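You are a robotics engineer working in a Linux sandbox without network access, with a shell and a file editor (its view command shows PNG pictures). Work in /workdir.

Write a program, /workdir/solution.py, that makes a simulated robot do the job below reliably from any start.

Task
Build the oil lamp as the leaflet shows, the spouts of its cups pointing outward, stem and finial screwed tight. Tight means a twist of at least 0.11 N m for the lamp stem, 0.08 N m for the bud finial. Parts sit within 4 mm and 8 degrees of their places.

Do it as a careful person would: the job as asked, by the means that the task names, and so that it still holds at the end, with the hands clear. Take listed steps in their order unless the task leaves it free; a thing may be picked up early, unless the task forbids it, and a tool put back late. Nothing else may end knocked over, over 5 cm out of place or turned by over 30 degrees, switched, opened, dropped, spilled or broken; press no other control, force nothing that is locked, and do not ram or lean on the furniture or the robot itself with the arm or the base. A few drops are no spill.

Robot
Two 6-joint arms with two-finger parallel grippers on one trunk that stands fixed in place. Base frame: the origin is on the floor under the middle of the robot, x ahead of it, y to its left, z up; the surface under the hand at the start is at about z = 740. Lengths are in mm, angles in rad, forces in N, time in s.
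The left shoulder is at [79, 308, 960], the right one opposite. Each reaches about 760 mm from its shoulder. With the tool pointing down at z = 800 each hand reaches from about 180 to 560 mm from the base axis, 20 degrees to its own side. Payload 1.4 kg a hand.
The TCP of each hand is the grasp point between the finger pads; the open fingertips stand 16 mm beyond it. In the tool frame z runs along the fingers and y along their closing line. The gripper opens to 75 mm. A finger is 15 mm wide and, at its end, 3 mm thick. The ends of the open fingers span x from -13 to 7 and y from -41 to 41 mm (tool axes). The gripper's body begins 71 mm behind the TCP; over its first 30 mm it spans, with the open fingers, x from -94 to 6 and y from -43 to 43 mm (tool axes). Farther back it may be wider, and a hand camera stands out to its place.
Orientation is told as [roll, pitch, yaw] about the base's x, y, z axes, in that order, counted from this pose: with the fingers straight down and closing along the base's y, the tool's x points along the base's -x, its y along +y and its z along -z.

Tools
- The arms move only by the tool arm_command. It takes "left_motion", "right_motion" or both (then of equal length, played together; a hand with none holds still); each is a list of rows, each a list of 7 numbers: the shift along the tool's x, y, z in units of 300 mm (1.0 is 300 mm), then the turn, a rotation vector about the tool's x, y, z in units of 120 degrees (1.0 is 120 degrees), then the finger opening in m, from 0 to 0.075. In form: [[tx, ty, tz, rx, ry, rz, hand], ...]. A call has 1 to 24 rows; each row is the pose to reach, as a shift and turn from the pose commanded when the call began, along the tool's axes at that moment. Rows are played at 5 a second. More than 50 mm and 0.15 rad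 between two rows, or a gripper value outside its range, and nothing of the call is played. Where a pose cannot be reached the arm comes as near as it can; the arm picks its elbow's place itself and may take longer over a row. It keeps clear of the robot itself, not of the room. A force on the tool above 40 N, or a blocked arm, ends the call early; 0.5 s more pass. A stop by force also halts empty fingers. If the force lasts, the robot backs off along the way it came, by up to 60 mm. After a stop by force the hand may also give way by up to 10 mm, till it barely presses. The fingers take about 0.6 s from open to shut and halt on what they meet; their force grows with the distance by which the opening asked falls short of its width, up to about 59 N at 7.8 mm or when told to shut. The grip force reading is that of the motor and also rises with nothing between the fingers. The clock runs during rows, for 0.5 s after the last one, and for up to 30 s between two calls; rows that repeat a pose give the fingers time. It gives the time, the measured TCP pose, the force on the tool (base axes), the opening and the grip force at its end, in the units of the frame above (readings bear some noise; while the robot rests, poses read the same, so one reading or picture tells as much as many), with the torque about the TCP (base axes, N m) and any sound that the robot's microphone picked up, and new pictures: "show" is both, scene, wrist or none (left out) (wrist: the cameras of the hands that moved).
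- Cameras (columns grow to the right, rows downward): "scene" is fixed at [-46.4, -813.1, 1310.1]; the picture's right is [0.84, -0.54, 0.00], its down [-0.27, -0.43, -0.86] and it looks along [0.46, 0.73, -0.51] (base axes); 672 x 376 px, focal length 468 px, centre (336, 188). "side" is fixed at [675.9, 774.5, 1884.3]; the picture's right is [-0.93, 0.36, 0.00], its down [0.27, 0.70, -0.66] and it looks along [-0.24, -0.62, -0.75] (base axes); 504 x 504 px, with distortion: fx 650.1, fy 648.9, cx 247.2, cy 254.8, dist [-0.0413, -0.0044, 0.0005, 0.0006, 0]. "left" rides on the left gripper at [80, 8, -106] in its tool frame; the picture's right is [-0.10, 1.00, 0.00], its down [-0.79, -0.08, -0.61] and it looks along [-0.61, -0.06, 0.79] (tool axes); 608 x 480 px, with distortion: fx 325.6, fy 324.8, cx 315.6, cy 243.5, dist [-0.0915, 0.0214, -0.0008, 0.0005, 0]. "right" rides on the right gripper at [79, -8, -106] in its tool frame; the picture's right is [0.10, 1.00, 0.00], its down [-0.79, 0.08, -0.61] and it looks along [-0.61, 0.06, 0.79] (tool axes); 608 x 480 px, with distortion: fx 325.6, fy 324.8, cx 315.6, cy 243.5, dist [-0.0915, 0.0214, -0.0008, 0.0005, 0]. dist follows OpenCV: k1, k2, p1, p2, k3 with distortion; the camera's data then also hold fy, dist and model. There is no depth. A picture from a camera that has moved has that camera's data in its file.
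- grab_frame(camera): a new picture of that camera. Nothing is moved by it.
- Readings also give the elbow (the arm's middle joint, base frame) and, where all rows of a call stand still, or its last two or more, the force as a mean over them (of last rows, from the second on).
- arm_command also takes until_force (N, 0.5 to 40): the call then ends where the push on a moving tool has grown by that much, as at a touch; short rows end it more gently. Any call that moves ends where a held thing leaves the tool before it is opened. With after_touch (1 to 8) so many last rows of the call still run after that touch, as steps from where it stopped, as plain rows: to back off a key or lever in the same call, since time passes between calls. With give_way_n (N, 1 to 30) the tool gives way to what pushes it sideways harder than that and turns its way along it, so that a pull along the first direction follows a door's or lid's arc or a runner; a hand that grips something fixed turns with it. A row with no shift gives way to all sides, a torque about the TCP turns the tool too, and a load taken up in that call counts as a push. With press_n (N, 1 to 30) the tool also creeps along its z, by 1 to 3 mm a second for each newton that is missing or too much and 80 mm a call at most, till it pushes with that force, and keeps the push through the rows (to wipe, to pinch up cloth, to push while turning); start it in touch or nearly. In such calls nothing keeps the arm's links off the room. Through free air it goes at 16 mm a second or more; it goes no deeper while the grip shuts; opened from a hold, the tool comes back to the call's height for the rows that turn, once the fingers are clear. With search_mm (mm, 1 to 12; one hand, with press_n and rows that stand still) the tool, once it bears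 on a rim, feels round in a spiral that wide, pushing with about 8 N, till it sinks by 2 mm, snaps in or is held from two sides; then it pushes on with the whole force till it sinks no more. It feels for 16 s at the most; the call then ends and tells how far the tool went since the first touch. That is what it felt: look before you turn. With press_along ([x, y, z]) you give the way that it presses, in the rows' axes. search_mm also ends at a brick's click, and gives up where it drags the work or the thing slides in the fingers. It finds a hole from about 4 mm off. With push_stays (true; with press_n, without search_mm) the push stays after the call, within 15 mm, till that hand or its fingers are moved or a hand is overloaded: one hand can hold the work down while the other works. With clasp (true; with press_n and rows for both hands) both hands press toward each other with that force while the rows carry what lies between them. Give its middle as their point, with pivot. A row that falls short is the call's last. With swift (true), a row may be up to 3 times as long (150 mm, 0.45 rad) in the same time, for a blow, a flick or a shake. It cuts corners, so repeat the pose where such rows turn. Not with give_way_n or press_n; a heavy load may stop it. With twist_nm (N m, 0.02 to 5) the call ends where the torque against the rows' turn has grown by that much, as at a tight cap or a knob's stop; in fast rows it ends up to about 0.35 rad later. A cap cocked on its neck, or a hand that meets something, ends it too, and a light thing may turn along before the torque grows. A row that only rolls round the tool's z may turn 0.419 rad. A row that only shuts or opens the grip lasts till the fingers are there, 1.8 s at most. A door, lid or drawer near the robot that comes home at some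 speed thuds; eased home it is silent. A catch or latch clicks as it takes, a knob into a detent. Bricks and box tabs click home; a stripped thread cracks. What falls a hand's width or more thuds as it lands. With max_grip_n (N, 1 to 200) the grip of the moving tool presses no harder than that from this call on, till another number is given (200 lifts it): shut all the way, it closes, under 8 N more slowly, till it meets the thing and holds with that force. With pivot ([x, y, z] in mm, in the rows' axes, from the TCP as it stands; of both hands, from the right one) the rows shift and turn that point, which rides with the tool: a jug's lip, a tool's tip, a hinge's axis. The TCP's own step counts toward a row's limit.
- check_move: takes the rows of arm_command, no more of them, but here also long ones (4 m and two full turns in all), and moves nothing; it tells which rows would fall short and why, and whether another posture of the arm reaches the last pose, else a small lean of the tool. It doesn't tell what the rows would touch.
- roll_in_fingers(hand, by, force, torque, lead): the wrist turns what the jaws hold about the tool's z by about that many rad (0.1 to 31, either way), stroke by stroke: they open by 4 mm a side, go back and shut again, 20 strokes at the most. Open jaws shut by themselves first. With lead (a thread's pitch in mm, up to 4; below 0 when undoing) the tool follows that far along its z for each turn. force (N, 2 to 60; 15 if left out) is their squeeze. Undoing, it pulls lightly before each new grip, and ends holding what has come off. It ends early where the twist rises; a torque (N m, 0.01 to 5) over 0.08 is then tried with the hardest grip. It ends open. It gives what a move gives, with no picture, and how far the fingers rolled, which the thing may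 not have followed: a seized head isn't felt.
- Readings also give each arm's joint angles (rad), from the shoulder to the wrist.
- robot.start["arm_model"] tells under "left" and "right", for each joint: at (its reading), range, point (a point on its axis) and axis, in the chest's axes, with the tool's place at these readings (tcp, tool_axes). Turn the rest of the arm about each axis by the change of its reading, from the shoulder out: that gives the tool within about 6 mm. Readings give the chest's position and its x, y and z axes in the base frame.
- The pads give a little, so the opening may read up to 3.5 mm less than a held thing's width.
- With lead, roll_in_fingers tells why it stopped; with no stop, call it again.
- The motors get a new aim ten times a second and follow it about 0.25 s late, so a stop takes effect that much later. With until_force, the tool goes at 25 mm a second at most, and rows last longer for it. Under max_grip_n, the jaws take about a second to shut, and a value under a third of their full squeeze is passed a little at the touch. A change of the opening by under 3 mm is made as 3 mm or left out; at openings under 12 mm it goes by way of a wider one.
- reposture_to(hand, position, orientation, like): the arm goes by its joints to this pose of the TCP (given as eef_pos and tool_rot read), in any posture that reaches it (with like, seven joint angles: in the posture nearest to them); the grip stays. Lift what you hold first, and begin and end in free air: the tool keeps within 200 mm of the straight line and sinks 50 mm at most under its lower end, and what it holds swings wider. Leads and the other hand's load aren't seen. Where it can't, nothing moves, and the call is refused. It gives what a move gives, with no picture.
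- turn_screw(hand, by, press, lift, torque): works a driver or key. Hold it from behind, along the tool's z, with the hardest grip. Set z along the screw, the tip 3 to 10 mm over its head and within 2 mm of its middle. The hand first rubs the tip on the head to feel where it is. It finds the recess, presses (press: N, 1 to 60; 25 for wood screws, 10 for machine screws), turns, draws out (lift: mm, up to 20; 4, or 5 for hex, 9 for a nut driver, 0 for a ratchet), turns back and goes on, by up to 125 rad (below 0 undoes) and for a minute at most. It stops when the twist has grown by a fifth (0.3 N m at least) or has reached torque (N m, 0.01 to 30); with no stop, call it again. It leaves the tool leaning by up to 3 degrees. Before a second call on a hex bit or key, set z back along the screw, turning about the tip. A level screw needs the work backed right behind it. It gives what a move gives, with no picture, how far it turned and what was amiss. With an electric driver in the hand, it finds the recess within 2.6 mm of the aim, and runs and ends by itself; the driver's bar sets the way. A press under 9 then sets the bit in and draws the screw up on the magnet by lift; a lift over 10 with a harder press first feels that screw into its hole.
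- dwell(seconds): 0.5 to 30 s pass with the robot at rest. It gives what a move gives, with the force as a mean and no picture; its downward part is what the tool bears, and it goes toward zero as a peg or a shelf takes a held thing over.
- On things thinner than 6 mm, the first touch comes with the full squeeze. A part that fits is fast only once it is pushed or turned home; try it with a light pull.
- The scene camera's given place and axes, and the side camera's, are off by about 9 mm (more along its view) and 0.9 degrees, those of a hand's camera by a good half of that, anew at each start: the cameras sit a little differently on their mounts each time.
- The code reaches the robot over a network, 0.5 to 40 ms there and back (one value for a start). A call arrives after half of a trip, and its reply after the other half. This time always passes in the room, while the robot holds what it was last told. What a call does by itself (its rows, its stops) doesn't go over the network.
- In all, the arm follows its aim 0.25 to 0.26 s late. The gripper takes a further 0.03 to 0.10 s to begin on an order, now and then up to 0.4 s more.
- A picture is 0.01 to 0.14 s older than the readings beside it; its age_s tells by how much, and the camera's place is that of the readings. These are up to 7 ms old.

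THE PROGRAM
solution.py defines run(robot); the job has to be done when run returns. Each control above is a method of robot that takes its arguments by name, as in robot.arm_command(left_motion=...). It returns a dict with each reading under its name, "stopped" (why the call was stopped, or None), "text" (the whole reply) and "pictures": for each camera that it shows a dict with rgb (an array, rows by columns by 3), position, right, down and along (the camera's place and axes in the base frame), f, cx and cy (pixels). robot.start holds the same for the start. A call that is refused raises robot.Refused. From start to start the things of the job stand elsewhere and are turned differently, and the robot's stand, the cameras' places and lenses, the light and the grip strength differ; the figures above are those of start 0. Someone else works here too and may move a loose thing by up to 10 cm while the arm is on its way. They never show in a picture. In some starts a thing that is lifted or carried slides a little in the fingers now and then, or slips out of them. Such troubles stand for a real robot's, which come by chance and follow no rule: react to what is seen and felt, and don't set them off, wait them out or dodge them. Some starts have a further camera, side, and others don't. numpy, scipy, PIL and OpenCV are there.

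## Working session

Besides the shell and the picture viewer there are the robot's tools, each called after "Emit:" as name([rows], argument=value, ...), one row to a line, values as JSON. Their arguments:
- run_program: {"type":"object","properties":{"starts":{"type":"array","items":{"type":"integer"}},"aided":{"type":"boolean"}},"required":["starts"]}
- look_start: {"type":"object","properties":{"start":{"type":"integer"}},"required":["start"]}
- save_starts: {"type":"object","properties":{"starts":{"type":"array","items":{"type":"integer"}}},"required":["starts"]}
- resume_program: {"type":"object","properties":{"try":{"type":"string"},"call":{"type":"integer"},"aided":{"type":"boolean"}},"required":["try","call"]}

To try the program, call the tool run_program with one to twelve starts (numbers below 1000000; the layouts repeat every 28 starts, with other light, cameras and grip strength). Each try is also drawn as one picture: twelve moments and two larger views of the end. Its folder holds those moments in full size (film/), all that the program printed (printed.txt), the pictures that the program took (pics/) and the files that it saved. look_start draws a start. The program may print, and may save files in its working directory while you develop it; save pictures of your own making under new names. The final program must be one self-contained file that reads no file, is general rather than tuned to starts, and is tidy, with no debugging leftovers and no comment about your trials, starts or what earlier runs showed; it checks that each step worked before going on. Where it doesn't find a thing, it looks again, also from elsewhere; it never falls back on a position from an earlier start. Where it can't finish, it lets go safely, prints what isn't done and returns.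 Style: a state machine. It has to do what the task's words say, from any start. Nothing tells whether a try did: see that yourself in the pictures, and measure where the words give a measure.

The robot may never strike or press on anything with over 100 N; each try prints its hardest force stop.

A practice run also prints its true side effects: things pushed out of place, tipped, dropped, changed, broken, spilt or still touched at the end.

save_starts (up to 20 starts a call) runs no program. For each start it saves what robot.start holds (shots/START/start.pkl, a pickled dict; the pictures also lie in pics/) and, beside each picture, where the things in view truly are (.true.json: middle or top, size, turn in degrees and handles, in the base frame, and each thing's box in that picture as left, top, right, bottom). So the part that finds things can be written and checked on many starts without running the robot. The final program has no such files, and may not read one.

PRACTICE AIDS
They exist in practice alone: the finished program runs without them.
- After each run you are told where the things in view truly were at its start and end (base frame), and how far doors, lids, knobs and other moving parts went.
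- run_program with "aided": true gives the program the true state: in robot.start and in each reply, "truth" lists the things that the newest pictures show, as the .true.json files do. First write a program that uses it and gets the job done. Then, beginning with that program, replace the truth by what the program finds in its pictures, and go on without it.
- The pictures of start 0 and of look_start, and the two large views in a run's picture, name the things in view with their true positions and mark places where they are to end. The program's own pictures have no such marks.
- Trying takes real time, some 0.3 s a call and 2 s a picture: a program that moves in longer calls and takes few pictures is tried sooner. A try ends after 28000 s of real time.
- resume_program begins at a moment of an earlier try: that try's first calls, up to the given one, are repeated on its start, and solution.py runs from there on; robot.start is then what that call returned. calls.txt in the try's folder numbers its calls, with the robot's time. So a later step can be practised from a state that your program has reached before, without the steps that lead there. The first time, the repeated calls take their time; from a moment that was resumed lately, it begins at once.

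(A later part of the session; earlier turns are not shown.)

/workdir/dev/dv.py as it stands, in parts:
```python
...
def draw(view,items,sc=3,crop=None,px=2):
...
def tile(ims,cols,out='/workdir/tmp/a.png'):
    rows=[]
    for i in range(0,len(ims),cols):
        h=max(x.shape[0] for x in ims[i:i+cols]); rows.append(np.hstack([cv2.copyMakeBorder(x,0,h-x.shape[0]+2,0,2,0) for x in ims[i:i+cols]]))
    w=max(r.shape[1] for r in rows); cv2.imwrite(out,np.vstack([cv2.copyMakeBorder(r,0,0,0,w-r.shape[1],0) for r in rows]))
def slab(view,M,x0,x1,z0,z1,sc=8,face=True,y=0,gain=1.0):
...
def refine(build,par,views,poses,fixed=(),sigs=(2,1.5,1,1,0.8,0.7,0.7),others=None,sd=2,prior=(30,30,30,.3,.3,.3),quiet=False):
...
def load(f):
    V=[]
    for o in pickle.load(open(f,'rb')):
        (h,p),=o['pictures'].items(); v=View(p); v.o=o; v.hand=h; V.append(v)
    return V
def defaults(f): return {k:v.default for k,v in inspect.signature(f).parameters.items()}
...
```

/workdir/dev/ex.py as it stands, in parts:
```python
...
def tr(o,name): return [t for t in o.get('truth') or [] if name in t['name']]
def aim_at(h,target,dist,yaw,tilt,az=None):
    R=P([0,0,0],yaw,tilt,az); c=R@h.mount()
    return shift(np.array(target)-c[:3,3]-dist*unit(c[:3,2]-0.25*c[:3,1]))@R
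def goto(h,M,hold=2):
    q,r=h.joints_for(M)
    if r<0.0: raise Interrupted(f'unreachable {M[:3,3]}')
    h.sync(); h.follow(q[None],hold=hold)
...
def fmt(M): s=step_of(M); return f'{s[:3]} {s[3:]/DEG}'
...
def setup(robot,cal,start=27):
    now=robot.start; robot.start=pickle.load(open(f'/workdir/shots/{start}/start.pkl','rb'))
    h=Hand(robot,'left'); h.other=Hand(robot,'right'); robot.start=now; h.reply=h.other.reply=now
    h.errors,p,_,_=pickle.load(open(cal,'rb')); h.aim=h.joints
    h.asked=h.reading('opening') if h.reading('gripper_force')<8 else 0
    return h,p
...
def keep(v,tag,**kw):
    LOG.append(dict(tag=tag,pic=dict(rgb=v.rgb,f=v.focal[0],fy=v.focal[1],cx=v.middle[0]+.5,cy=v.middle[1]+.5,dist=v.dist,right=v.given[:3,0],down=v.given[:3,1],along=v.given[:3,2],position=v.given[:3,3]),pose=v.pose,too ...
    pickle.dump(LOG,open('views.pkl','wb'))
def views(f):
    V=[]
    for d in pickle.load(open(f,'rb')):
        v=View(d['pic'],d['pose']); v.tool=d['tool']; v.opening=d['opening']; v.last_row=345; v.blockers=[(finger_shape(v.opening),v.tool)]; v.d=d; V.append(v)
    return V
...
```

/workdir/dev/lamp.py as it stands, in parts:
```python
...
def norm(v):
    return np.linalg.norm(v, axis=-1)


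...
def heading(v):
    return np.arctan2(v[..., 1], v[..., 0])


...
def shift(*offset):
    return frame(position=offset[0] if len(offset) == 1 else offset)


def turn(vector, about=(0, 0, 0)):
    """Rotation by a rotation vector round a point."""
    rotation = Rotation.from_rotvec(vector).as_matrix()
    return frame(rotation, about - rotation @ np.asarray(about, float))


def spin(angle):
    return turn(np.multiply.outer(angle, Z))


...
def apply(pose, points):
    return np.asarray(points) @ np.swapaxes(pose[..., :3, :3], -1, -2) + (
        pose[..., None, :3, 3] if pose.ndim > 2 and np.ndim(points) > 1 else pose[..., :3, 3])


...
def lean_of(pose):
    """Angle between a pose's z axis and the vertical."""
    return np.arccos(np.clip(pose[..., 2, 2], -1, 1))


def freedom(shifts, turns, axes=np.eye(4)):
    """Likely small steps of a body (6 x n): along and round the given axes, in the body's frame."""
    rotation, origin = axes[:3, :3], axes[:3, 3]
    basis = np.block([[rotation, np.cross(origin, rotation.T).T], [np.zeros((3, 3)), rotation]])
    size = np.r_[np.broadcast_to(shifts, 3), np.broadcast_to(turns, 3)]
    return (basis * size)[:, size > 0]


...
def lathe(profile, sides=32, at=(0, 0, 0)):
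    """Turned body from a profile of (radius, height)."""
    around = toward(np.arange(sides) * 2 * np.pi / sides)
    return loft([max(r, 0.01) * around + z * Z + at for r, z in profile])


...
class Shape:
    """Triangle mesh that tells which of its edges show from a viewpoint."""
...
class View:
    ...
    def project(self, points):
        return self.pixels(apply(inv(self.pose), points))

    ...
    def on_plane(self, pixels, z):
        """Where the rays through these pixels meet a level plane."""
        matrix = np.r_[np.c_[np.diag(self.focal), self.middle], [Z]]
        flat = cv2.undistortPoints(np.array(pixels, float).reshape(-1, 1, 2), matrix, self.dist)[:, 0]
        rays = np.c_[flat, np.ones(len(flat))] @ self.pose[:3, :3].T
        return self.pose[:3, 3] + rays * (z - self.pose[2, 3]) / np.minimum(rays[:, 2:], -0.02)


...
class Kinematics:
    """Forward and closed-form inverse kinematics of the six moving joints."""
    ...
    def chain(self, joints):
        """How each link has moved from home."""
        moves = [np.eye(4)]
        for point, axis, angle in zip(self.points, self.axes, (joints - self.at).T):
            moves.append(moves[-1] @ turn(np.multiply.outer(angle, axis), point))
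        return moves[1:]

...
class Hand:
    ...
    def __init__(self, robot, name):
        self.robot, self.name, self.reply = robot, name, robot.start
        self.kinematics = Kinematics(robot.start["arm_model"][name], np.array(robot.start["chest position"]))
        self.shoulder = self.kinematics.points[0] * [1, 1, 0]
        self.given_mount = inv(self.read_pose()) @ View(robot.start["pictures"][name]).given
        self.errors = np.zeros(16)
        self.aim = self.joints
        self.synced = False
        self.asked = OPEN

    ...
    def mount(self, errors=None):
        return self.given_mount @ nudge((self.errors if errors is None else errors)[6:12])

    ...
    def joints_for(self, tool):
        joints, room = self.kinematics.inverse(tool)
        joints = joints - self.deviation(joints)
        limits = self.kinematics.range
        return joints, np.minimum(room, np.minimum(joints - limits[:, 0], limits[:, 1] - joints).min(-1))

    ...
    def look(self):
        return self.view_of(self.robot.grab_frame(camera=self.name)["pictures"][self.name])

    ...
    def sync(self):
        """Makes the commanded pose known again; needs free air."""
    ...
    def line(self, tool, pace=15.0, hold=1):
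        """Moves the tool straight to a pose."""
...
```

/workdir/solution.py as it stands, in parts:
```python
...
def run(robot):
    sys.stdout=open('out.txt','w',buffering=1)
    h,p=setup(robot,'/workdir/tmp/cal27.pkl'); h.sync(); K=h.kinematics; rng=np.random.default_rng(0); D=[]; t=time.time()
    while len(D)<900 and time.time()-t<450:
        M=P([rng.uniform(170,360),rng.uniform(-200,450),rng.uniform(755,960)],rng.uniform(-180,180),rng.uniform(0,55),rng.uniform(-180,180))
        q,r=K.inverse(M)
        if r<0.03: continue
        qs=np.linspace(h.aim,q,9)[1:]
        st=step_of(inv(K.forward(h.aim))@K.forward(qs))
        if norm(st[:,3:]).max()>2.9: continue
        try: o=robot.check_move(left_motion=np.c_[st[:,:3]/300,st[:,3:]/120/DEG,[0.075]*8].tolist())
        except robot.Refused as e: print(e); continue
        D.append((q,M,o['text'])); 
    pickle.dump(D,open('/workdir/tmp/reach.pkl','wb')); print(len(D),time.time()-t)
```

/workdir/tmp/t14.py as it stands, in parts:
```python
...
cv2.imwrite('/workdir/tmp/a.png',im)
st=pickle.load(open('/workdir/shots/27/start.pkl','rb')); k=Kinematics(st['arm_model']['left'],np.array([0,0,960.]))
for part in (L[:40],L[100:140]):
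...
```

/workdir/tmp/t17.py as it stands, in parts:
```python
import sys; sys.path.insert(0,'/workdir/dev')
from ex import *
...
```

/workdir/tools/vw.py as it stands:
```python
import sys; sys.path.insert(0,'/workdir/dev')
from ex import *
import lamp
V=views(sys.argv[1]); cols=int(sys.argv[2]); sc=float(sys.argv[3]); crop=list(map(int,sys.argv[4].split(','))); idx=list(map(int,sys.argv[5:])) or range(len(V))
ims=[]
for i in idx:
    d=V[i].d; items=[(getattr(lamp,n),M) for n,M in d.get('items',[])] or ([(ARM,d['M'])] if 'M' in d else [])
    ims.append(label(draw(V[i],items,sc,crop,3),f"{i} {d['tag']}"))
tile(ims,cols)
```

```bash
cd /workdir; cat > tmp/t18.py <<'EOF'
import sys; sys.path.insert(0,'/workdir/dev')
from ex import *
import re,collections
D=pickle.load(open('tmp/reach.pkl','rb'))
st=pickle.load(open('shots/27/start.pkl','rb')); K=Kinematics(st['arm_model']['left'],np.array(st['chest position']))
print(collections.Counter(re.sub(r'[-\d.]+','N',d[2])[:160] for d in D).most_common(12))
q=np.array([d[0] for d in D]); M=np.array([d[1] for d in D]); bad=np.array(['every row' not in d[2] for d in D]); last=np.array(['8' in d[2].split('(')[0] for d in D])
print(bad.mean(),last.mean()); print(K.points,K.wrist,K.range/DEG)
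C=K.chain(q)
pts={'tcp':M[:,:3,3],'cam':apply(M,[87,0,-116]),'body':apply(M,[-94,0,-86]),'wrist':apply(M,K.wrist),'j4':apply(C[2],K.points[3])}
im=[]
for n,p in pts.items():
  for a,b,o in((0,1,(-100,-300)),(0,2,(-100,600))):
    I=np.full((400,300,3),255,np.uint8)
    for u,c in zip(p,last): cv2.circle(I,(int((u[a]-o[0])/2),int(400-(u[b]-o[1])/2)),2,(0,0,255) if c else (0,160,0),-1)
    for x in range(-100,500,100): cv2.line(I,(int((x-o[0])/2),0),(int((x-o[0])/2),400),(200,200,200))
    for y in range(o[1],o[1]+800,100): cv2.line(I,(0,int(400-(y-o[1])/2)),(300,int(400-(y-o[1])/2)),(200,200,200)); cv2.putText(I,str(y),(0,int(400-(y-o[1])/2)),0,.35,(0,0,0))
    cv2.putText(I,n,(100,15),0,.5,(0,0,0)); im.append(I)
tile(im[::2]+im[1::2],5)
EOF
python tmp/t18.py
```

```text
[('every row is in reach', 747), ("left hand would fall short: row N (row N: the arm would meet the robot's body; short by N mm and N rad; no clear posture reaches the last pose from here; it doe", 65), ("left hand would fall short: row N (row N: the arm would meet the robot's body; short by N mm and N rad; no clear posture reaches the last pose from here)", 39), ("left hand would fall short: row N, N (row N: the arm would meet the robot's body; short by N mm and N rad; no clear posture reaches the last pose from here)", 27), ("left hand would fall short: row N, N (row N: the arm would meet the robot's body; short by N mm and N rad; no clear posture reaches the last pose from here; it ", 14), ("left hand would fall short: row N, N, N (row N: the arm would meet the robot's body; short by N mm and N rad; no clear posture reaches the last pose from here)", 7), ("left hand would fall short: row N, N, N (row N: the arm would meet the robot's body; short by N mm and N rad; no clear posture reaches the last pose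 from here; ", 1)]
0.17 0.17
[[  60.1  300.   919.1]
 [  79.7  296.2  960. ]
 [ 107.5  290.9 1222.5]
 [ 355.3  243.5 1221.9]
 [ 394.1  236.1 1148. ]
 [ 355.3  243.6 1112.6]] [ -43.92   -0.   -166.35] [[-148.  173.]
 [ -88.  118.]
 [   2.  175.]
 [ -88.   88.]
 [   2.  178.]
 [-118.  118.]]
```

View /workdir/tmp/a.png

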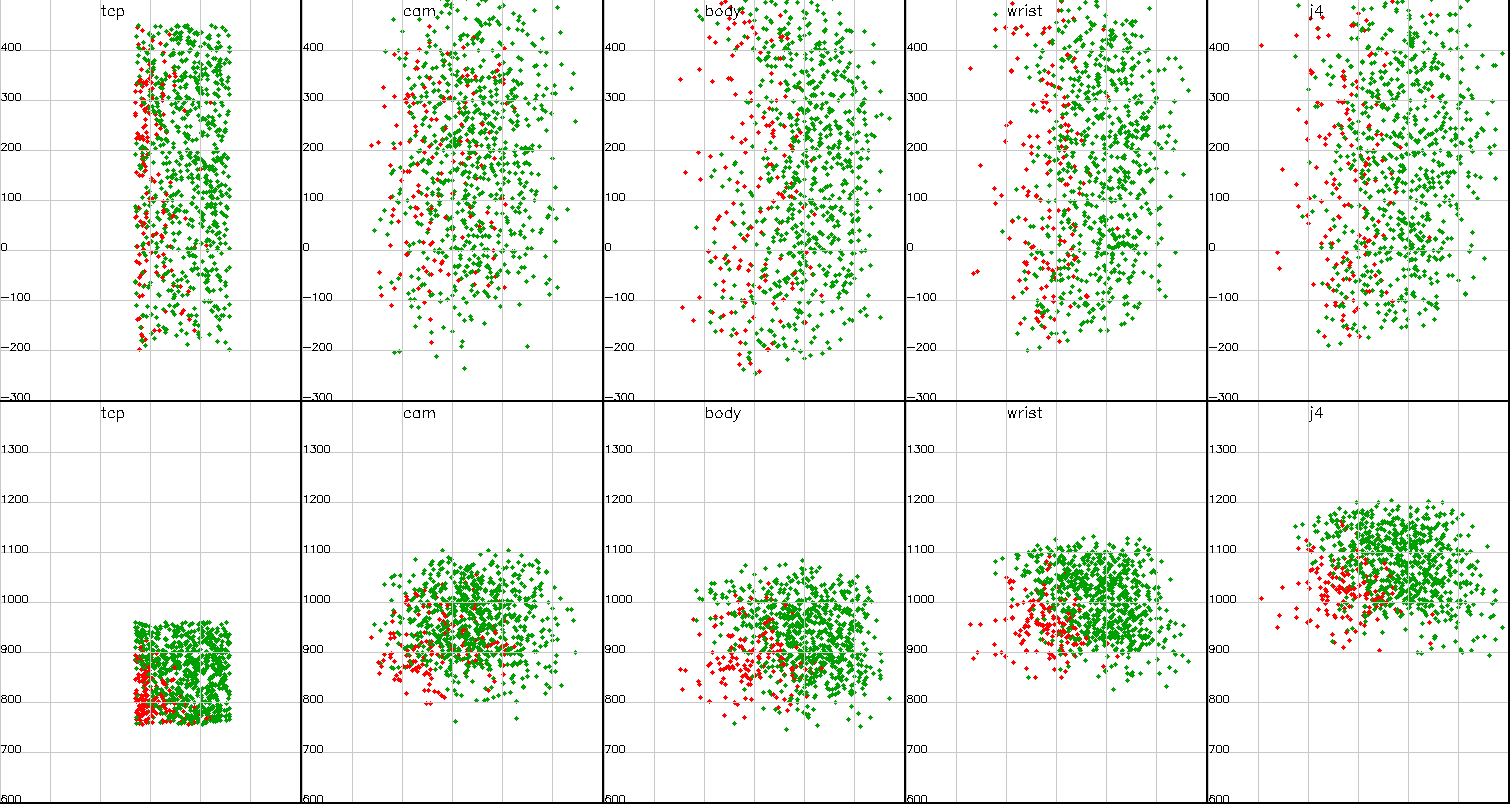

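```bash
cd /workdir; cat > tmp/t19.py <<'EOF'
import sys; sys.path.insert(0,'/workdir/dev')
from ex import *
from scipy.optimize import differential_evolution
D=pickle.load(open('tmp/reach.pkl','rb'))
st=pickle.load(open('shots/27/start.pkl','rb')); K=Kinematics(st['arm_model']['left'],np.array(st['chest position']))
q=np.array([d[0] for d in D]); M=np.array([d[1] for d in D]); bad=np.array(['every row' not in d[2] for d in D])
def clear(p):
    x0,z0,a,za,ra,b,zb,rb,rc,rp,rt=p
    t=np.linspace(0,1,6)[:,None]; pts=np.r_[[a,0,za]*(1-t)+[b,0,zb]*t,[[87,0,-116],[0,0,0]]]; r=np.r_[ra*(1-t[:,0])+rb*t[:,0],rc,rt]
    W=apply(M,pts); d=np.stack([W[...,0]-x0,W[...,2]-z0],-1); box=norm(np.maximum(d,0))+np.minimum(d.max(-1),0)
    return np.minimum((box-r).min(1),(norm(W[...,:2])-r-rp)[:,:6].min(1))
def loss(p): return np.log1p(np.exp(np.clip(np.where(bad,1,-1)*clear(p)/2,-30,30))).sum()
r=differential_evolution(loss,[(60,200),(800,930),(-70,10),(-120,20),(0,120),(-70,10),(-300,-120),(0,120),(-100,60),(-50,100),(-50,80)],seed=0,maxiter=250,popsize=12,tol=1e-3)
print(r.x,r.fun); c=clear(r.x); w=(c>0)==bad; print(w.sum()); 
for i in np.flatnonzero(w): print(bad[i],round(c[i],1),M[i,:3,3],apply(M[i],K.wrist),q[i]/DEG)
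EOF
python tmp/t19.py
```

```text
[ 140.26  857.27  -35.99  -73.31   83.55   10.   -166.91   57.44   18.28   -2.67   50.3 ] 222.78386330883407
47
True 2.3 [ 278.43 -139.    835.23] [ 175.48 -127.96  972.64] [ 74.91  41.71  88.92  31.55 109.52 -81.62]
True 16.5 [197.33 286.78 892.09] [ 225.73  249.24 1057.57] [ 17.04 -19.77 141.28  56.66  97.3   -8.5 ]
True 0.5 [193.64 200.56 810.6 ] [228.69 144.43 969.41] [ 42.7    8.7  139.98  38.35  96.5    1.76]
True 13.5 [185.87 227.69 901.9 ] [ 187.43  214.66 1073.45] [ 33.83 -29.49 143.26  54.61  90.24 -12.18]
True 16.1 [202.82 335.38 894.62] [ 176.42  443.21 1026.05] [-50.92  -2.42 138.31  74.93  73.44 102.83]
True 1.5 [201.4  321.1  885.46] [ 110.87  359.02 1026.77] [-49.3  -48.94 160.2   63.41  70.64 112.83]
True 2.1 [192.6   44.99 859.18] [ 218.32  131.78 1005.49] [ 46.76  -2.56 141.78  27.19  77.35 103.08]
True 0.9 [ 191.09 -178.19  863.21] [ 161.36 -122.98 1023.42] [ 76.54  32.2   94.78  17.93  91.73 -14.57]
False -8.7 [181.87 163.03 758.76] [275.27 175.98 902.67] [ 29.96  27.04 137.44  27.16  70.21   2.15]
False -26.2 [173.11 427.96 757.76] [211.41 501.92 908.31] [-53.15  27.89 134.27  36.18  74.65 -45.76]
True 0.1 [243.41  65.19 842.37] [151.63   5.52 975.1 ] [ 72.73  19.1  124.27  30.63 131.43   8.23]
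True 26.9 [182.44 201.37 921.97] [ 187.22  237.55 1090.1 ] [ 26.16 -35.45 142.53  54.81  72.81 -20.33]
True 8.8 [199.1  370.9  862.69] [ 205.1   325.64 1028.57] [-10.03 -24.86 151.28  49.3   91.02 -76.24]
False -15.1 [175.48 375.59 813.45] [228.93 387.71 976.53] [-27.45  -1.37 148.64  37.59  87.85 -27.31]
False -5.6 [245.11  54.19 829.54] [184.09  97.25 984.53] [ 58.55  -0.37 148.77  -1.16 111.99  53.37]
True 34.4 [192.54 234.74 923.87] [ 183.13  333.27 1064.6 ] [-15.13 -28.08 144.6   74.59  69.74 104.22]
False -8.5 [210.72 104.44 838.99] [163.45  -3.68 964.19] [ 71.2   32.6  109.32  70.6  132.23  81.94]
True 1.3 [226.73  -9.46 837.16] [155.4    6.69 992.89] [ 72.    12.61 130.53   7.81 115.38  12.28]
False -8.3 [171.13 -64.18 885.8 ] [ 188.5 -135.5 1041.4] [73.57 48.01 60.86 81.6  92.2   3.74]
False -10.3 [255.83 424.7  805.39] [178.27 528.01 919.03] [-62.6   25.67 133.57  36.79  59.75  59.22]
True 4.3 [204.47  28.26 796.09] [236.7  166.7  893.01] [ 37.04  23.65 157.08 -32.21  55.75  88.13]
False -3.6 [ 183.79 -180.3   874.28] [ 261.63 -111.99 1011.67] [63.93 39.76 83.61 30.79 62.47 36.29]
False -7.2 [233.82  78.15 835.41] [154.99  47.23 985.17] [ 69.42   9.47 134.41  25.39 131.14  48.5 ]
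True 4.5 [196.43  13.29 869.78] [ 138.69   60.19 1024.91] [ 71.85  -4.05 140.15  13.    91.68 -53.7 ]
True 1.3 [179.29 336.21 891.06] [ 216.71  304.88 1056.04] [  -1.78  -17.06  140.75   74.38   87.19 -112.11]
False -2.7 [233.67 237.24 828.39] [203.33 205.81 994.8 ] [  33.33  -10.71  151.13   40.94   90.24 -105.91]
False -3.0 [176.12 388.85 888.14] [ 240.36  397.99 1047.48] [-28.53  -8.39 135.53  58.9   99.34   5.75]
False -2.3 [187.    53.13 868.4 ] [285.27 155.76 965.42] [ 32.64  14.09 134.15  29.24  44.86  43.94]
True 3.6 [248.59 352.15 797.38] [223.67 391.49 963.01] [-29.22   0.33 151.3   30.85  88.74 102.77]
False -8.4 [211.71 446.61 870.52] [ 142.37  517.18 1011.27] [-69.25   3.58 133.79  53.73  72.51  72.01]
True 4.5 [195.07 191.08 839.98] [246.55 113.36 984.58] [ 45.03  16.38 126.59  57.61  87.12 -37.78]
False -20.1 [238.6   63.97 804.6 ] [169.91 -36.92 925.86] [ 71.95  39.07 106.44  50.31 132.26  28.05]
False -1.6 [183.55 167.18 879.56] [ 208.45  246.06 1030.42] [ 19.98 -26.14 152.16  37.66  53.52 -27.42]
True 8.9 [312.47   9.88 767.66] [234.81  51.52 915.43] [ 54.89  26.52 136.75 -14.2  117.85  78.91]
False -5.2 [245.25   4.59 828.95] [197.22 -46.41 986.09] [ 68.4   33.87  98.53  60.02  96.94 -96.18]
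True 6.4 [270.24  63.87 767.1 ] [232.99  31.42 931.9 ] [ 57.23  29.88 120.47  33.83 121.22  96.4 ]
False -3.7 [186.9   12.63 828.95] [183.04  31.8  999.88] [ 65.37  11.53 127.84  27.11 101.47  60.75]
True 10.2 [199.81 273.47 868.04] [236.69 382.66 995.78] [-25.09   0.07 142.37  55.01  67.97  30.81]
False -1.0 [205.66 286.99 818.77] [219.04 205.73 969.83] [ 30.67   1.45 148.48  42.94 125.18  65.83]
False -7.7 [176.   449.5  880.46] [ 180.82  515.65 1039.21] [-60.76   2.35 127.59  57.82  87.84  29.83]
False -20.1 [269.91 446.14 759.25] [144.38 522.17 849.03] [-69.23  38.81 140.09  10.78  47.12  75.37]
True 17.9 [248.23 328.08 868.51] [ 174.1   284.37 1017.49] [  7.81 -48.2  166.09  22.3  110.74   7.71]
False -5.2 [219.53 -90.88 850.78] [ 172.14 -112.51 1014.75] [ 74.8   39.09  82.25  58.23  92.97 -77.25]
False -15.3 [173.96 -87.27 866.77] [283.67 -86.84 999.3 ] [59.97 46.18 73.64 64.88 52.98 -8.14]
False -17.1 [173.47 213.98 769.3 ] [311.64 208.29 871.65] [ 20.03  42.24 124.46  50.2   75.23  -0.59]
True 16.5 [181.94 316.8  909.54] [ 181.87  294.04 1080.07] [  2.8  -37.87 145.12  63.23  86.57 -48.22]
True 3.5 [247.18  68.46 781.36] [224.71 -11.43 932.07] [ 62.14  37.58 107.23  50.01  96.26 -63.49]
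```

```bash
cd /workdir; cat > tmp/t19.py <<'EOF'
import sys; sys.path.insert(0,'/workdir/dev')
from ex import *
from scipy.optimize import differential_evolution,minimize
D=pickle.load(open('tmp/reach.pkl','rb'))
st=pickle.load(open('shots/27/start.pkl','rb')); K=Kinematics(st['arm_model']['left'],np.array(st['chest position']))
q=np.array([d[0] for d in D]); M=np.array([d[1] for d in D]); bad=np.array(['every row' not in d[2] for d in D])
W=apply(M,np.array([[0,0,0],[-20,0,-45],[-44,0,-90],[-44,0,-166],[-44,0,-230],[87,0,-116]]))
def clear(p,parts=False):
    x0,z0,rp,rs,zs,y0=p[:6]; r=np.r_[p[6:8],50,p[8:]]
    d=np.stack([W[...,0]-x0,W[...,2]-z0,abs(W[...,1])-y0],-1); box=norm(np.maximum(d,0))+np.minimum(d.max(-1),0)-r
    pole=norm(W[...,:2])-r-rp
    sh=np.hypot(norm(W[...,:2]-[60,300]),np.maximum(W[...,2]-zs,0))-r-rs
    if parts: return np.c_[box,pole,sh]
    return np.c_[box,pole,sh].min(1)
def loss(p): return np.log1p(np.exp(np.clip(np.where(bad,1,-1)*clear(p)/2,-30,30))).sum()
r=differential_evolution(loss,[(100,200),(800,930),(0,130),(20,130),(880,1100),(400,700),(-40,80),(0,80),(0,80),(0,80),(-100,60)],seed=0,maxiter=300,popsize=12,tol=1e-3)
print(r.x,r.fun); c=clear(r.x); w=(c>0)==bad; print(w.sum(),np.bincount(clear(r.x,1)[bad].argmin(1))); print(np.sort(c[bad])[-15:],np.sort(c[~bad])[:15])
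EOF
python tmp/t19.py
```

```text
[174.21 879.58  37.7   70.52 993.38 430.24   6.62  34.92  24.32   4.89  -7.7 ] 121.12666586378354
33 [ 7 46 67  1  0 19  0  0  0  0  0  0  0  0  7  0  0  6]
[ 0.09  0.52  0.67  1.95  2.06  4.31  5.94  5.96  6.45  6.74  9.15 10.19 13.08 14.74 16.57] [-15.49 -11.08 -10.21 -10.17  -9.2   -8.69  -7.36  -6.86  -5.39  -4.31  -3.5   -3.06  -2.93  -2.23  -1.96]
```

```bash
cd /workdir
cat >> dev/ex.py <<'EOF'
def body_room(M):
    W=apply(M,np.array([[0,0,0],[-20,0,-45],[-44,0,-90],[-44,0,-166],[-44,0,-230],[87,0,-116]])); r=np.array([7,35,50,24,5,-8])
    d=np.stack([W[...,0]-174,W[...,2]-880],-1); box=norm(np.maximum(d,0))+np.minimum(d.max(-1),0)-r
    sh=np.hypot(norm(abs(W[...,:2])-[60,300]),np.maximum(W[...,2]-993,0))-r-70
    return np.minimum(box,sh).min(-1)
EOF
cat > solution.py <<'EOF'
import sys; sys.path.insert(0,'/workdir/dev')
from ex import *
def run(robot):
    sys.stdout=open('out.txt','w',buffering=1)
    h,p=setup(robot,'/workdir/tmp/cal27.pkl'); h.sync()
    rng=np.random.default_rng(0)
    for name,c,n in (('stem',(238,44,760),8),('finial',(418,-39,760),7),('collar',(239,289,757),4)):
        az=heading(np.array(c)-h.shoulder)/DEG; k=0
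        for i in range(4000):
            M=aim_at(h,c,rng.uniform(150,185),az+rng.uniform(-110,110),rng.uniform(0,40),az+rng.uniform(-180,180))
            cam=(M@h.mount())[:3,3]
            if h.joints_for(M)[1]<0.05 or M[2,3]<800 or cam[2]<850 or norm(M[:2,3]-p[:2])<125 or norm(cam[:2]-p[:2])<90 or apply(M,[-94,0,-71])[2]<830: continue
            U=shift(0,0,max(0,900-M[2,3]))@M
            if h.joints_for(U)[1]<0.02 or body_room(M)<18 or body_room(U)<18: continue
            goto(h,U,0); h.line(M,30,2); v=h.look(); keep(v,name); h.line(U,30,0); k+=1
            if k==n: break
        o=robot.grab_frame(camera='left'); print(tr(o,name))
EOF
```

```text
(no output)
```

Emit:
resume_program(try="021_start27", call=86, aided=true)

```text
start 27: the program crashed; ended at 168 s after 48 calls; force stops 0; side effects: none; picture: runs/024_start27/film.png
truly, at the start (base frame, mm): lamp arm middle [404.0, 384.0, 780.0], turned 0.0 degrees; oil cup middle [328.0, -64.0, 762.0], turned 114.0 degrees; lamp arm middle [404.0, 342.0, 780.0], turned 0.0 degrees; oil cup middle [386.0, -342.0, 753.0], turned 20.0 degrees; lamp arm middle [404.0, 300.0, 780.0], turned 0.0 degrees; oil cup middle [240.0, -226.0, 762.0], turned -63.0 degrees; lamp arm middle [404.0, 258.0, 780.0], turned 0.0 degrees; oil cup middle [501.0, 88.0, 762.0], turned 64.0 degrees; lamp arm middle [404.0, 216.0, 780.0], turned 0.0 degrees; oil cup middle [246.0, -39.0, 762.0], turned -84.0 degrees; locking collar middle [239.0, 289.0, 757.0], turned 126.0 degrees; top dish middle [434.0, -201.0, 761.0], turned -169.0 degrees; lamp stem middle [236.0, 43.0, 761.0], turned 129.0 degrees; bud finial middle [416.0, -38.0, 760.0], turned -150.0 degrees; oil lamp base middle [375.0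, 50.0, 805.0], turned -90.0 degrees; red felt board middle [365.0, 50.0, 762.0], turned -90.0 degrees
truly, at the end (base frame, mm): lamp arm middle [404.0, 384.0, 780.0], turned 0.0 degrees; oil cup middle [328.0, -64.0, 762.0], turned 114.0 degrees; lamp arm middle [404.0, 342.0, 780.0], turned 0.0 degrees; oil cup middle [386.0, -342.0, 753.0], turned 20.0 degrees; lamp arm middle [404.0, 300.0, 780.0], turned 0.0 degrees; oil cup middle [240.0, -226.0, 762.0], turned -63.0 degrees; lamp arm middle [404.0, 258.0, 780.0], turned 0.0 degrees; oil cup middle [501.0, 88.0, 762.0], turned 64.0 degrees; lamp arm middle [434.0, 50.0, 821.0], turned 0.0 degrees; oil cup middle [246.0, -39.0, 762.0], turned -84.0 degrees; locking collar middle [239.0, 289.0, 757.0], turned 126.0 degrees; top dish middle [434.0, -201.0, 761.0], turned -169.0 degrees; lamp stem middle [238.0, 44.0, 760.0], turned 53.0 degrees; bud finial middle [418.0, -39.0, 760.0], turned -63.0 degrees; red felt board middle [365.0, 50.0, 762.0], turned -90.0 degrees; oil lamp base middle [375.0, 50.0, 805.0], turned -90.0 degrees
Traceback (most recent call last):
  File "solution.py", line 15, in run
    goto(h,U,0); h.line(M,30,2); v=h.look(); keep(v,name); h.line(U,30,0); k+=1
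    ~~~~^^^^^^^
  File "/workdir/dev/ex.py", line 13, in goto
    h.sync(); h.follow(q[None],hold=hold)
              ~~~~~~~~^^^^^^^^^^^^^^^^^^^
  File "/workdir/dev/lamp.py", line 589, in follow
    self.play(np.array(aims[1:]), hold)
    ~~~~~~~~~^^^^^^^^^^^^^^^^^^^^^^^^^^
  File "/workdir/dev/lamp.py", line 575, in play
    raise Interrupted(trouble)
lamp.Interrupted: left hand out of reach, approached as far as the arm can
```

```bash
cd /workdir; cat runs/024_start27/out.txt; cp runs/024_start27/views.pkl data/v24.pkl; python tools/vw.py runs/024_start27/views.pkl 4 1 100,40,520,345
```

```text
[{'name': 'lamp stem', 'centre': [238.0, 44.0, 760.0], 'size': [26.0, 26.0, 90.0], 'yaw': 53.0, 'tilt': 93, 'foot_top_z': [743.0, 778.0]}]
[{'name': 'bud finial', 'centre': [418.0, -39.0, 760.0], 'size': [22.0, 22.0, 43.0], 'yaw': -63.0, 'tilt': 90, 'foot_top_z': [747.0, 773.0]}]
```

View /workdir/tmp/a.png

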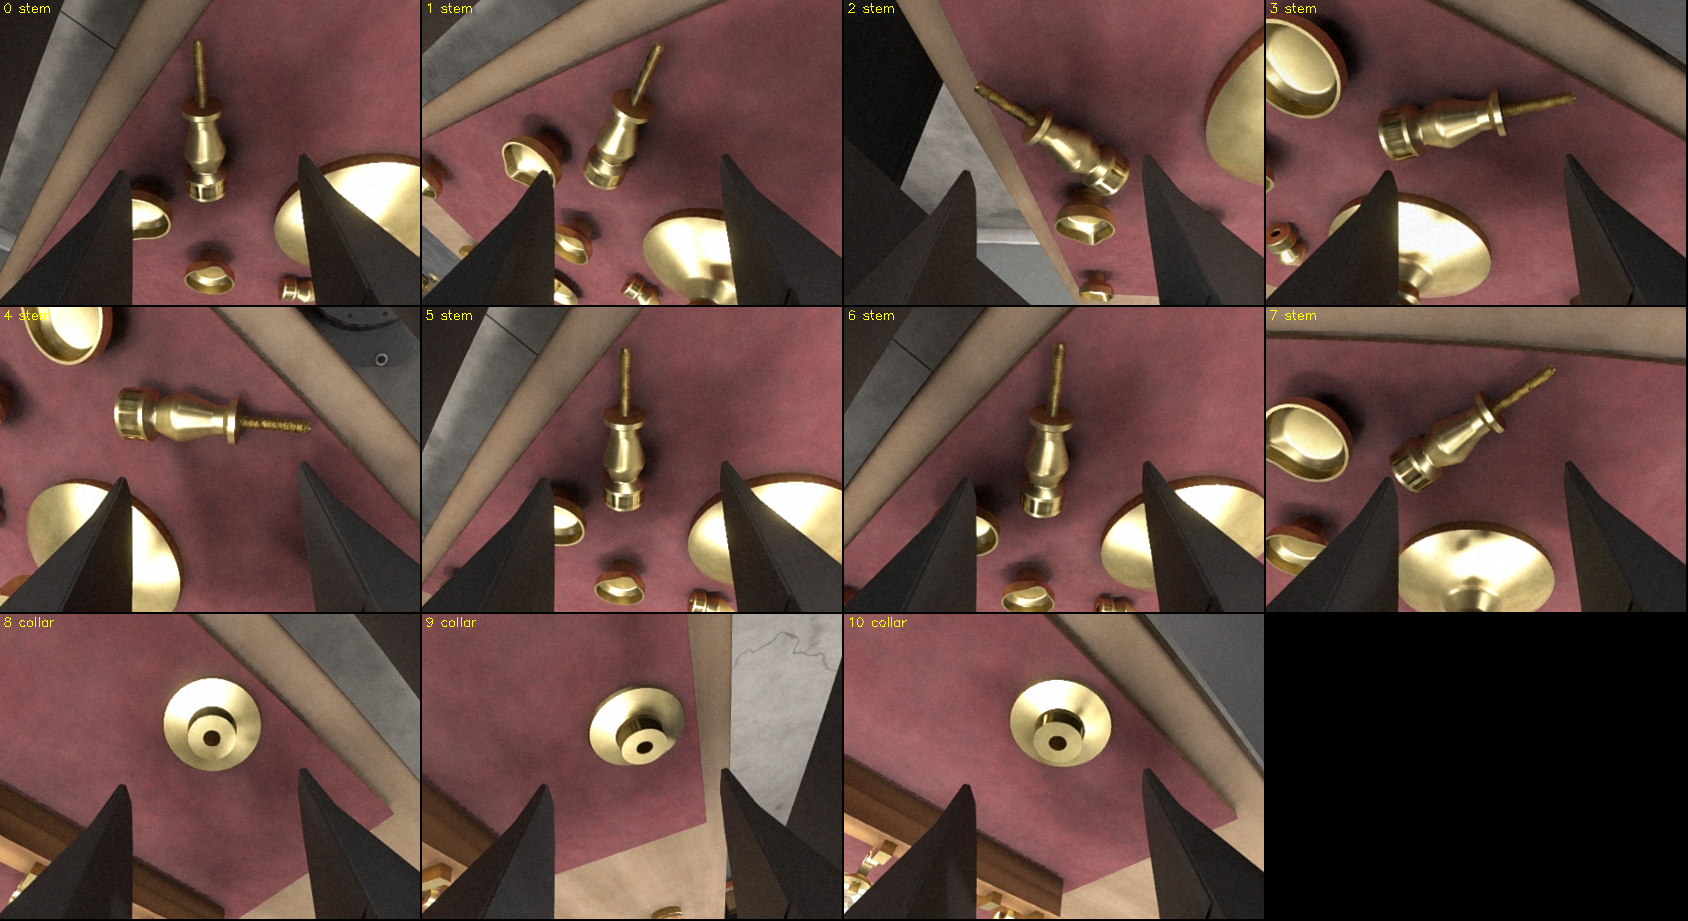

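```bash
cd /workdir; cat > tmp/t20.py <<'EOF'
import sys; sys.path.insert(0,'/workdir/dev')
from ex import *
V=views('data/v24.pkl')
def lying(c,az,lean,mid): return shift(c)@spin(az*DEG)@turn(Y*lean*DEG)@shift(0,0,-mid)
best=max((fit(V[4],STEM,lying((234,42,760),a,93,45),freedom(5,[.1,.1,0],shift(0,0,45)),searches=2) for a in range(0,360,15)),key=lambda f:f.score)
print(best.score,fmt(best.pose),apply(best.pose,[0,0,45]),best.pose[:3,2])
Ps=[fit(v,STEM,best.pose,freedom(2,[.03,.03,0],shift(0,0,45)),searches=2).pose for v in V[:8]]
def stem(r0=13,z1=13,r2=9,z2=15,z3=17,r4=12,z4=26,z5=28,r6=7,z6=46,z7=52,r7=7,r8=11.5,z8=54,z9=58,rp=2.5,top=90,z0=0):
    return Shape([lathe([(0,z0),(r0,z0),(r0,z1),(r2,z2),(r2,z3),(r4,z4),(r4,z5),(r6,z6),(r7,z7),(r8,z8),(r8,z9),(rp,z9),(rp,top),(0,top)],32)])
par,Ps=refine(stem,defaults(stem),V[:8],Ps,fixed=('z0','top'),prior=(30,30,30,.3,.3,1e-4))
for M in Ps: print(apply(M,[0,0,45]),M[:3,2],lean_of(M)/DEG)
S=stem(**par)
tile([slab(V[i],Ps[i],-20,20,-5,95,7) for i in (0,3,4,7)]+[draw(V[i],[(S,Ps[i])],4,'auto',2) for i in (0,)],5)
Ps=[fit(v,COLLAR,shift(236,287,749),freedom(4,[.03,.03,0]),searches=2) for v in V[8:]]; print([f.score for f in Ps])
def collar(ri=4.3,ro=26.5,z1=2.6,r2=12.9,z2=5.1,r3=12.3,top=16): return Shape([lathe([(ri,0),(ro,0),(ro,z1),(r2,z2),(r3,top),(ri,top),(ri,0)])])
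par,Ps=refine(collar,defaults(collar),V[8:],[f.pose for f in Ps],fixed=('top','ro'),prior=(30,30,30,.3,.3,1e-4))
for M in Ps: print(fmt(M))
EOF
python tmp/t20.py
```

```text
0.4643788669244875 [262.9    7.44 755.66] [-99.83  46.32  95.65] [234.    41.89 753.82] [-0.64  0.77 -0.04]
scores [0.59 0.56 0.58 0.63 0.63 0.61 0.59 0.63]
r0=12.82, z1=14.15, r2=8.06, z2=17.47, z3=18.20, r4=11.81, z4=28.05, z5=30.40, r6=6.94, z6=46.14, z7=51.14, r7=6.79, r8=10.80, z8=54.02, z9=57.19, rp=2.61, top=90.00, z0=0.00
sd [0.06 0.1  0.16 0.17 0.56 0.12 0.47 0.51 0.19 0.7  0.15 0.2  0.08 0.15 0.09 0.03]
[231.27  40.93 760.45] [-0.63  0.77 -0.05] 92.81914269188896
[232.28  42.06 760.27] [-0.64  0.77 -0.04] 92.56351094255439
[232.8   42.13 760.61] [-0.64  0.77 -0.05] 92.7104381905901
[231.49  41.79 760.39] [-0.63  0.77 -0.05] 92.71487535366457
[231.78  42.26 759.68] [-0.64  0.77 -0.05] 92.92797642915974
[232.33  41.74 760.32] [-0.64  0.77 -0.05] 92.82133320942255
[233.18  42.41 760.77] [-0.64  0.77 -0.05] 92.68440042693906
[232.84  42.24 760.19] [-0.64  0.77 -0.05] 92.98030157030917
[np.float64(0.7041787894538118), np.float64(0.7078955308781255), np.float64(0.6817428170248696)]
scores [0.71 0.72 0.69]
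ri=4.26, ro=26.50, z1=2.69, r2=13.05, z2=5.46, r3=12.25, top=16.00
sd [0.1  0.15 0.1  0.27 0.06]
[233.49 286.51 744.95] [0.51 0.11 0.  ]
[231.67 289.27 746.71] [ 0.63  1.02 -0.  ]
[233.42 287.84 745.69] [ 0.38  0.36 -0.  ]
```

View /workdir/tmp/a.png

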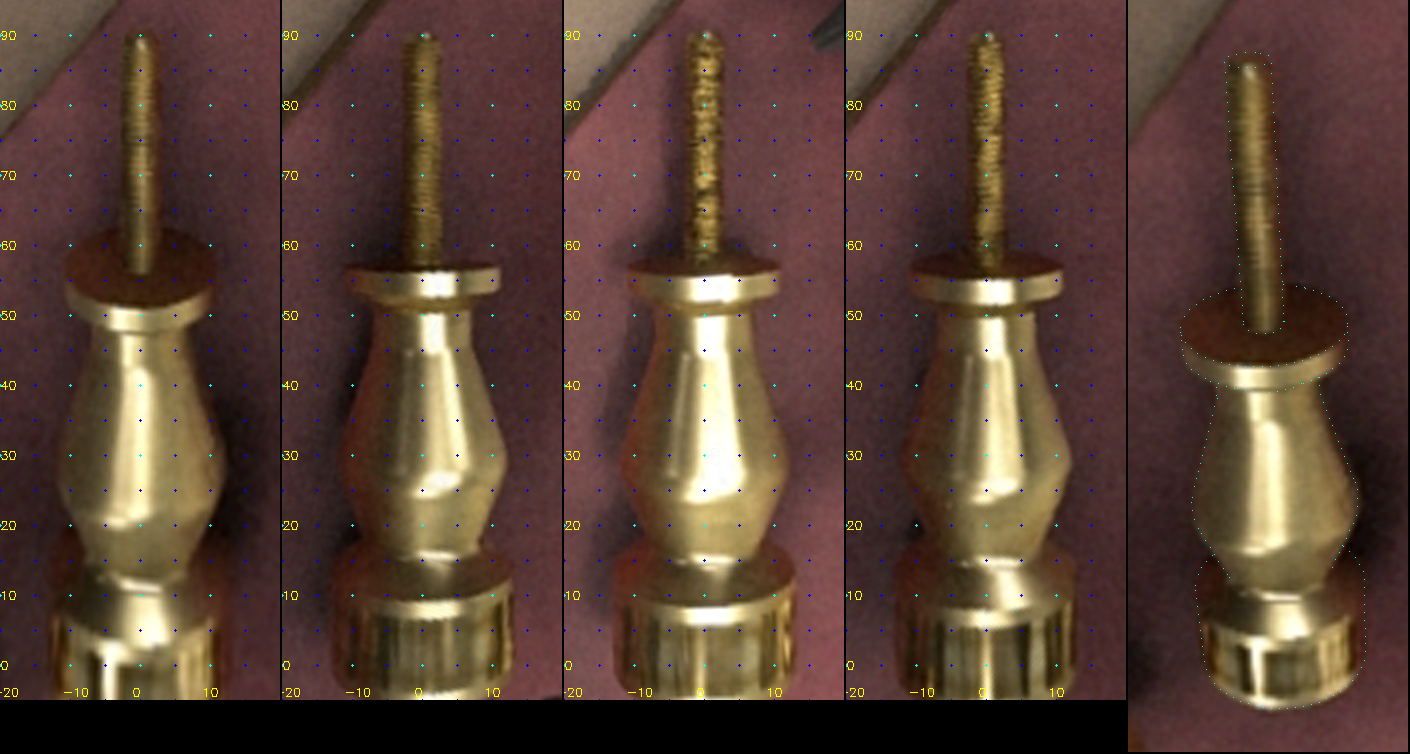

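```bash
cd /workdir; cat > tmp/t21.py <<'EOF'
import sys; sys.path.insert(0,'/workdir/dev')
from ex import *
V=load('data/close0.pkl')
def lying(c,az,lean,mid): return shift(c)@spin(az*DEG)@turn(Y*lean*DEG)@shift(0,0,-mid)
def blob(v,c):
    m=((v.yellow>.42)|(v.glare>.5)).astype(np.uint8); m[345:]=0
    n,l,s,ce=cv2.connectedComponentsWithStats(cv2.morphologyEx(m,cv2.MORPH_CLOSE,np.ones((5,5)))); u=v.project(np.array(c,float))
    k=min((i for i in range(1,n) if s[i,4]>150),key=lambda i:norm(ce[i]-u)); return v.on_plane([ce[k]],c[2])[0]
Ps=[];F=V[18:23]
for v in F:
    c=blob(v,(349,-474,756))
    b=max((fit(v,FINIAL,lying(c,a,l,19),freedom(3,[.15,.15,0],shift(0,0,20)),searches=2) for a in range(0,360,20) for l in (68,90)),key=lambda f:f.score); Ps.append(b.pose); print(b.score,b.pose[:3,2],c)
def fin(r0=11,z1=10.5,r2=6,z2=13.5,z3=15,r4=11,z4=22.6,z5=25.5,r5=11,top=43,z0=0,rt=.5):
    return Shape([lathe([(0,z0),(r0,z0),(r0,z1),(r2,z2),(r2,z3),(r4,z4),(r5,z5),(rt,top),(0,top)],32)])
par,Ps=refine(fin,defaults(fin),F,Ps,fixed=('z0','top'),prior=(30,30,30,.3,.3,1e-4))
ims=[slab(F[i],Ps[i],-16,16,-5,48,9) for i in range(5)]
Ps=[];F=V[15:18]
for v in F:
    c=blob(v,(453,-438,756))
    b=max((fit(v,DISH,shift(c-[0,0,7]),freedom(8,[.05,.05,0]),searches=3) for a in range(5)),key=lambda f:f.score); Ps.append(b.pose); print(b.score,fmt(b.pose))
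def dish(ri=3.25,r1=28,ro=42,z1=9,z2=10.5,r2=40.5,r3=25,z3=2.5,rb=9,rt=9,top=24): return Shape([lathe([(ri,0),(r1,0),(ro,z1),(ro,z2),(r2,z2),(r3,z3),(rb,z3),(rt,top),(ri,top),(ri,0)],48)])
par,Ps=refine(dish,defaults(dish),F,Ps,fixed=('ro','top'),prior=(30,30,30,.3,.3,1e-4))
ims+=[draw(F[i],[(dish(**par),Ps[i])],3,'auto',2) for i in range(3)]
tile(ims,5)
EOF
python tmp/t21.py
```

```text
0.42752212176918547 [0.45 0.81 0.37] [ 332.83 -476.29  756.  ]
0.46165240473015 [0.38 0.85 0.37] [ 356.81 -480.14  756.  ]
0.19354763627986635 [-0.69 -0.69  0.23] [ 320.36 -484.47  756.  ]
0.4764492929244473 [0.36 0.81 0.46] [ 339.85 -478.83  756.  ]
0.5407533338542662 [0.41 0.83 0.38] [ 346.82 -480.25  756.  ]
scores [0.53 0.53 0.2  0.5  0.55]
r0=11.04, z1=10.87, r2=6.46, z2=13.22, z3=14.57, r4=10.82, z4=22.27, z5=25.16, r5=10.79, top=43.00, z0=0.00, rt=0.33
sd [0.12 0.14 0.15 0.18 0.4  0.23 0.52 0.45 0.22 0.2 ]
0.46180632205019645 [ 452.28 -440.34  746.08] [0.52 0.08 0.  ]
0.4881640036348531 [ 450.44 -437.98  747.3 ] [ 0.06 -0.57  0.  ]
0.6043649537122071 [ 448.59 -437.29  747.39] [-1.18 -1.63  0.  ]
scores [0.49 0.56 0.62]
ri=3.24, r1=21.76, ro=42.00, z1=12.68, z2=12.70, r2=42.02, r3=24.94, z3=2.86, rb=9.78, rt=8.93, top=24.00
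sd [0.13 0.41 0.17 0.14 0.06 1.3  0.28 0.13 0.09]
```

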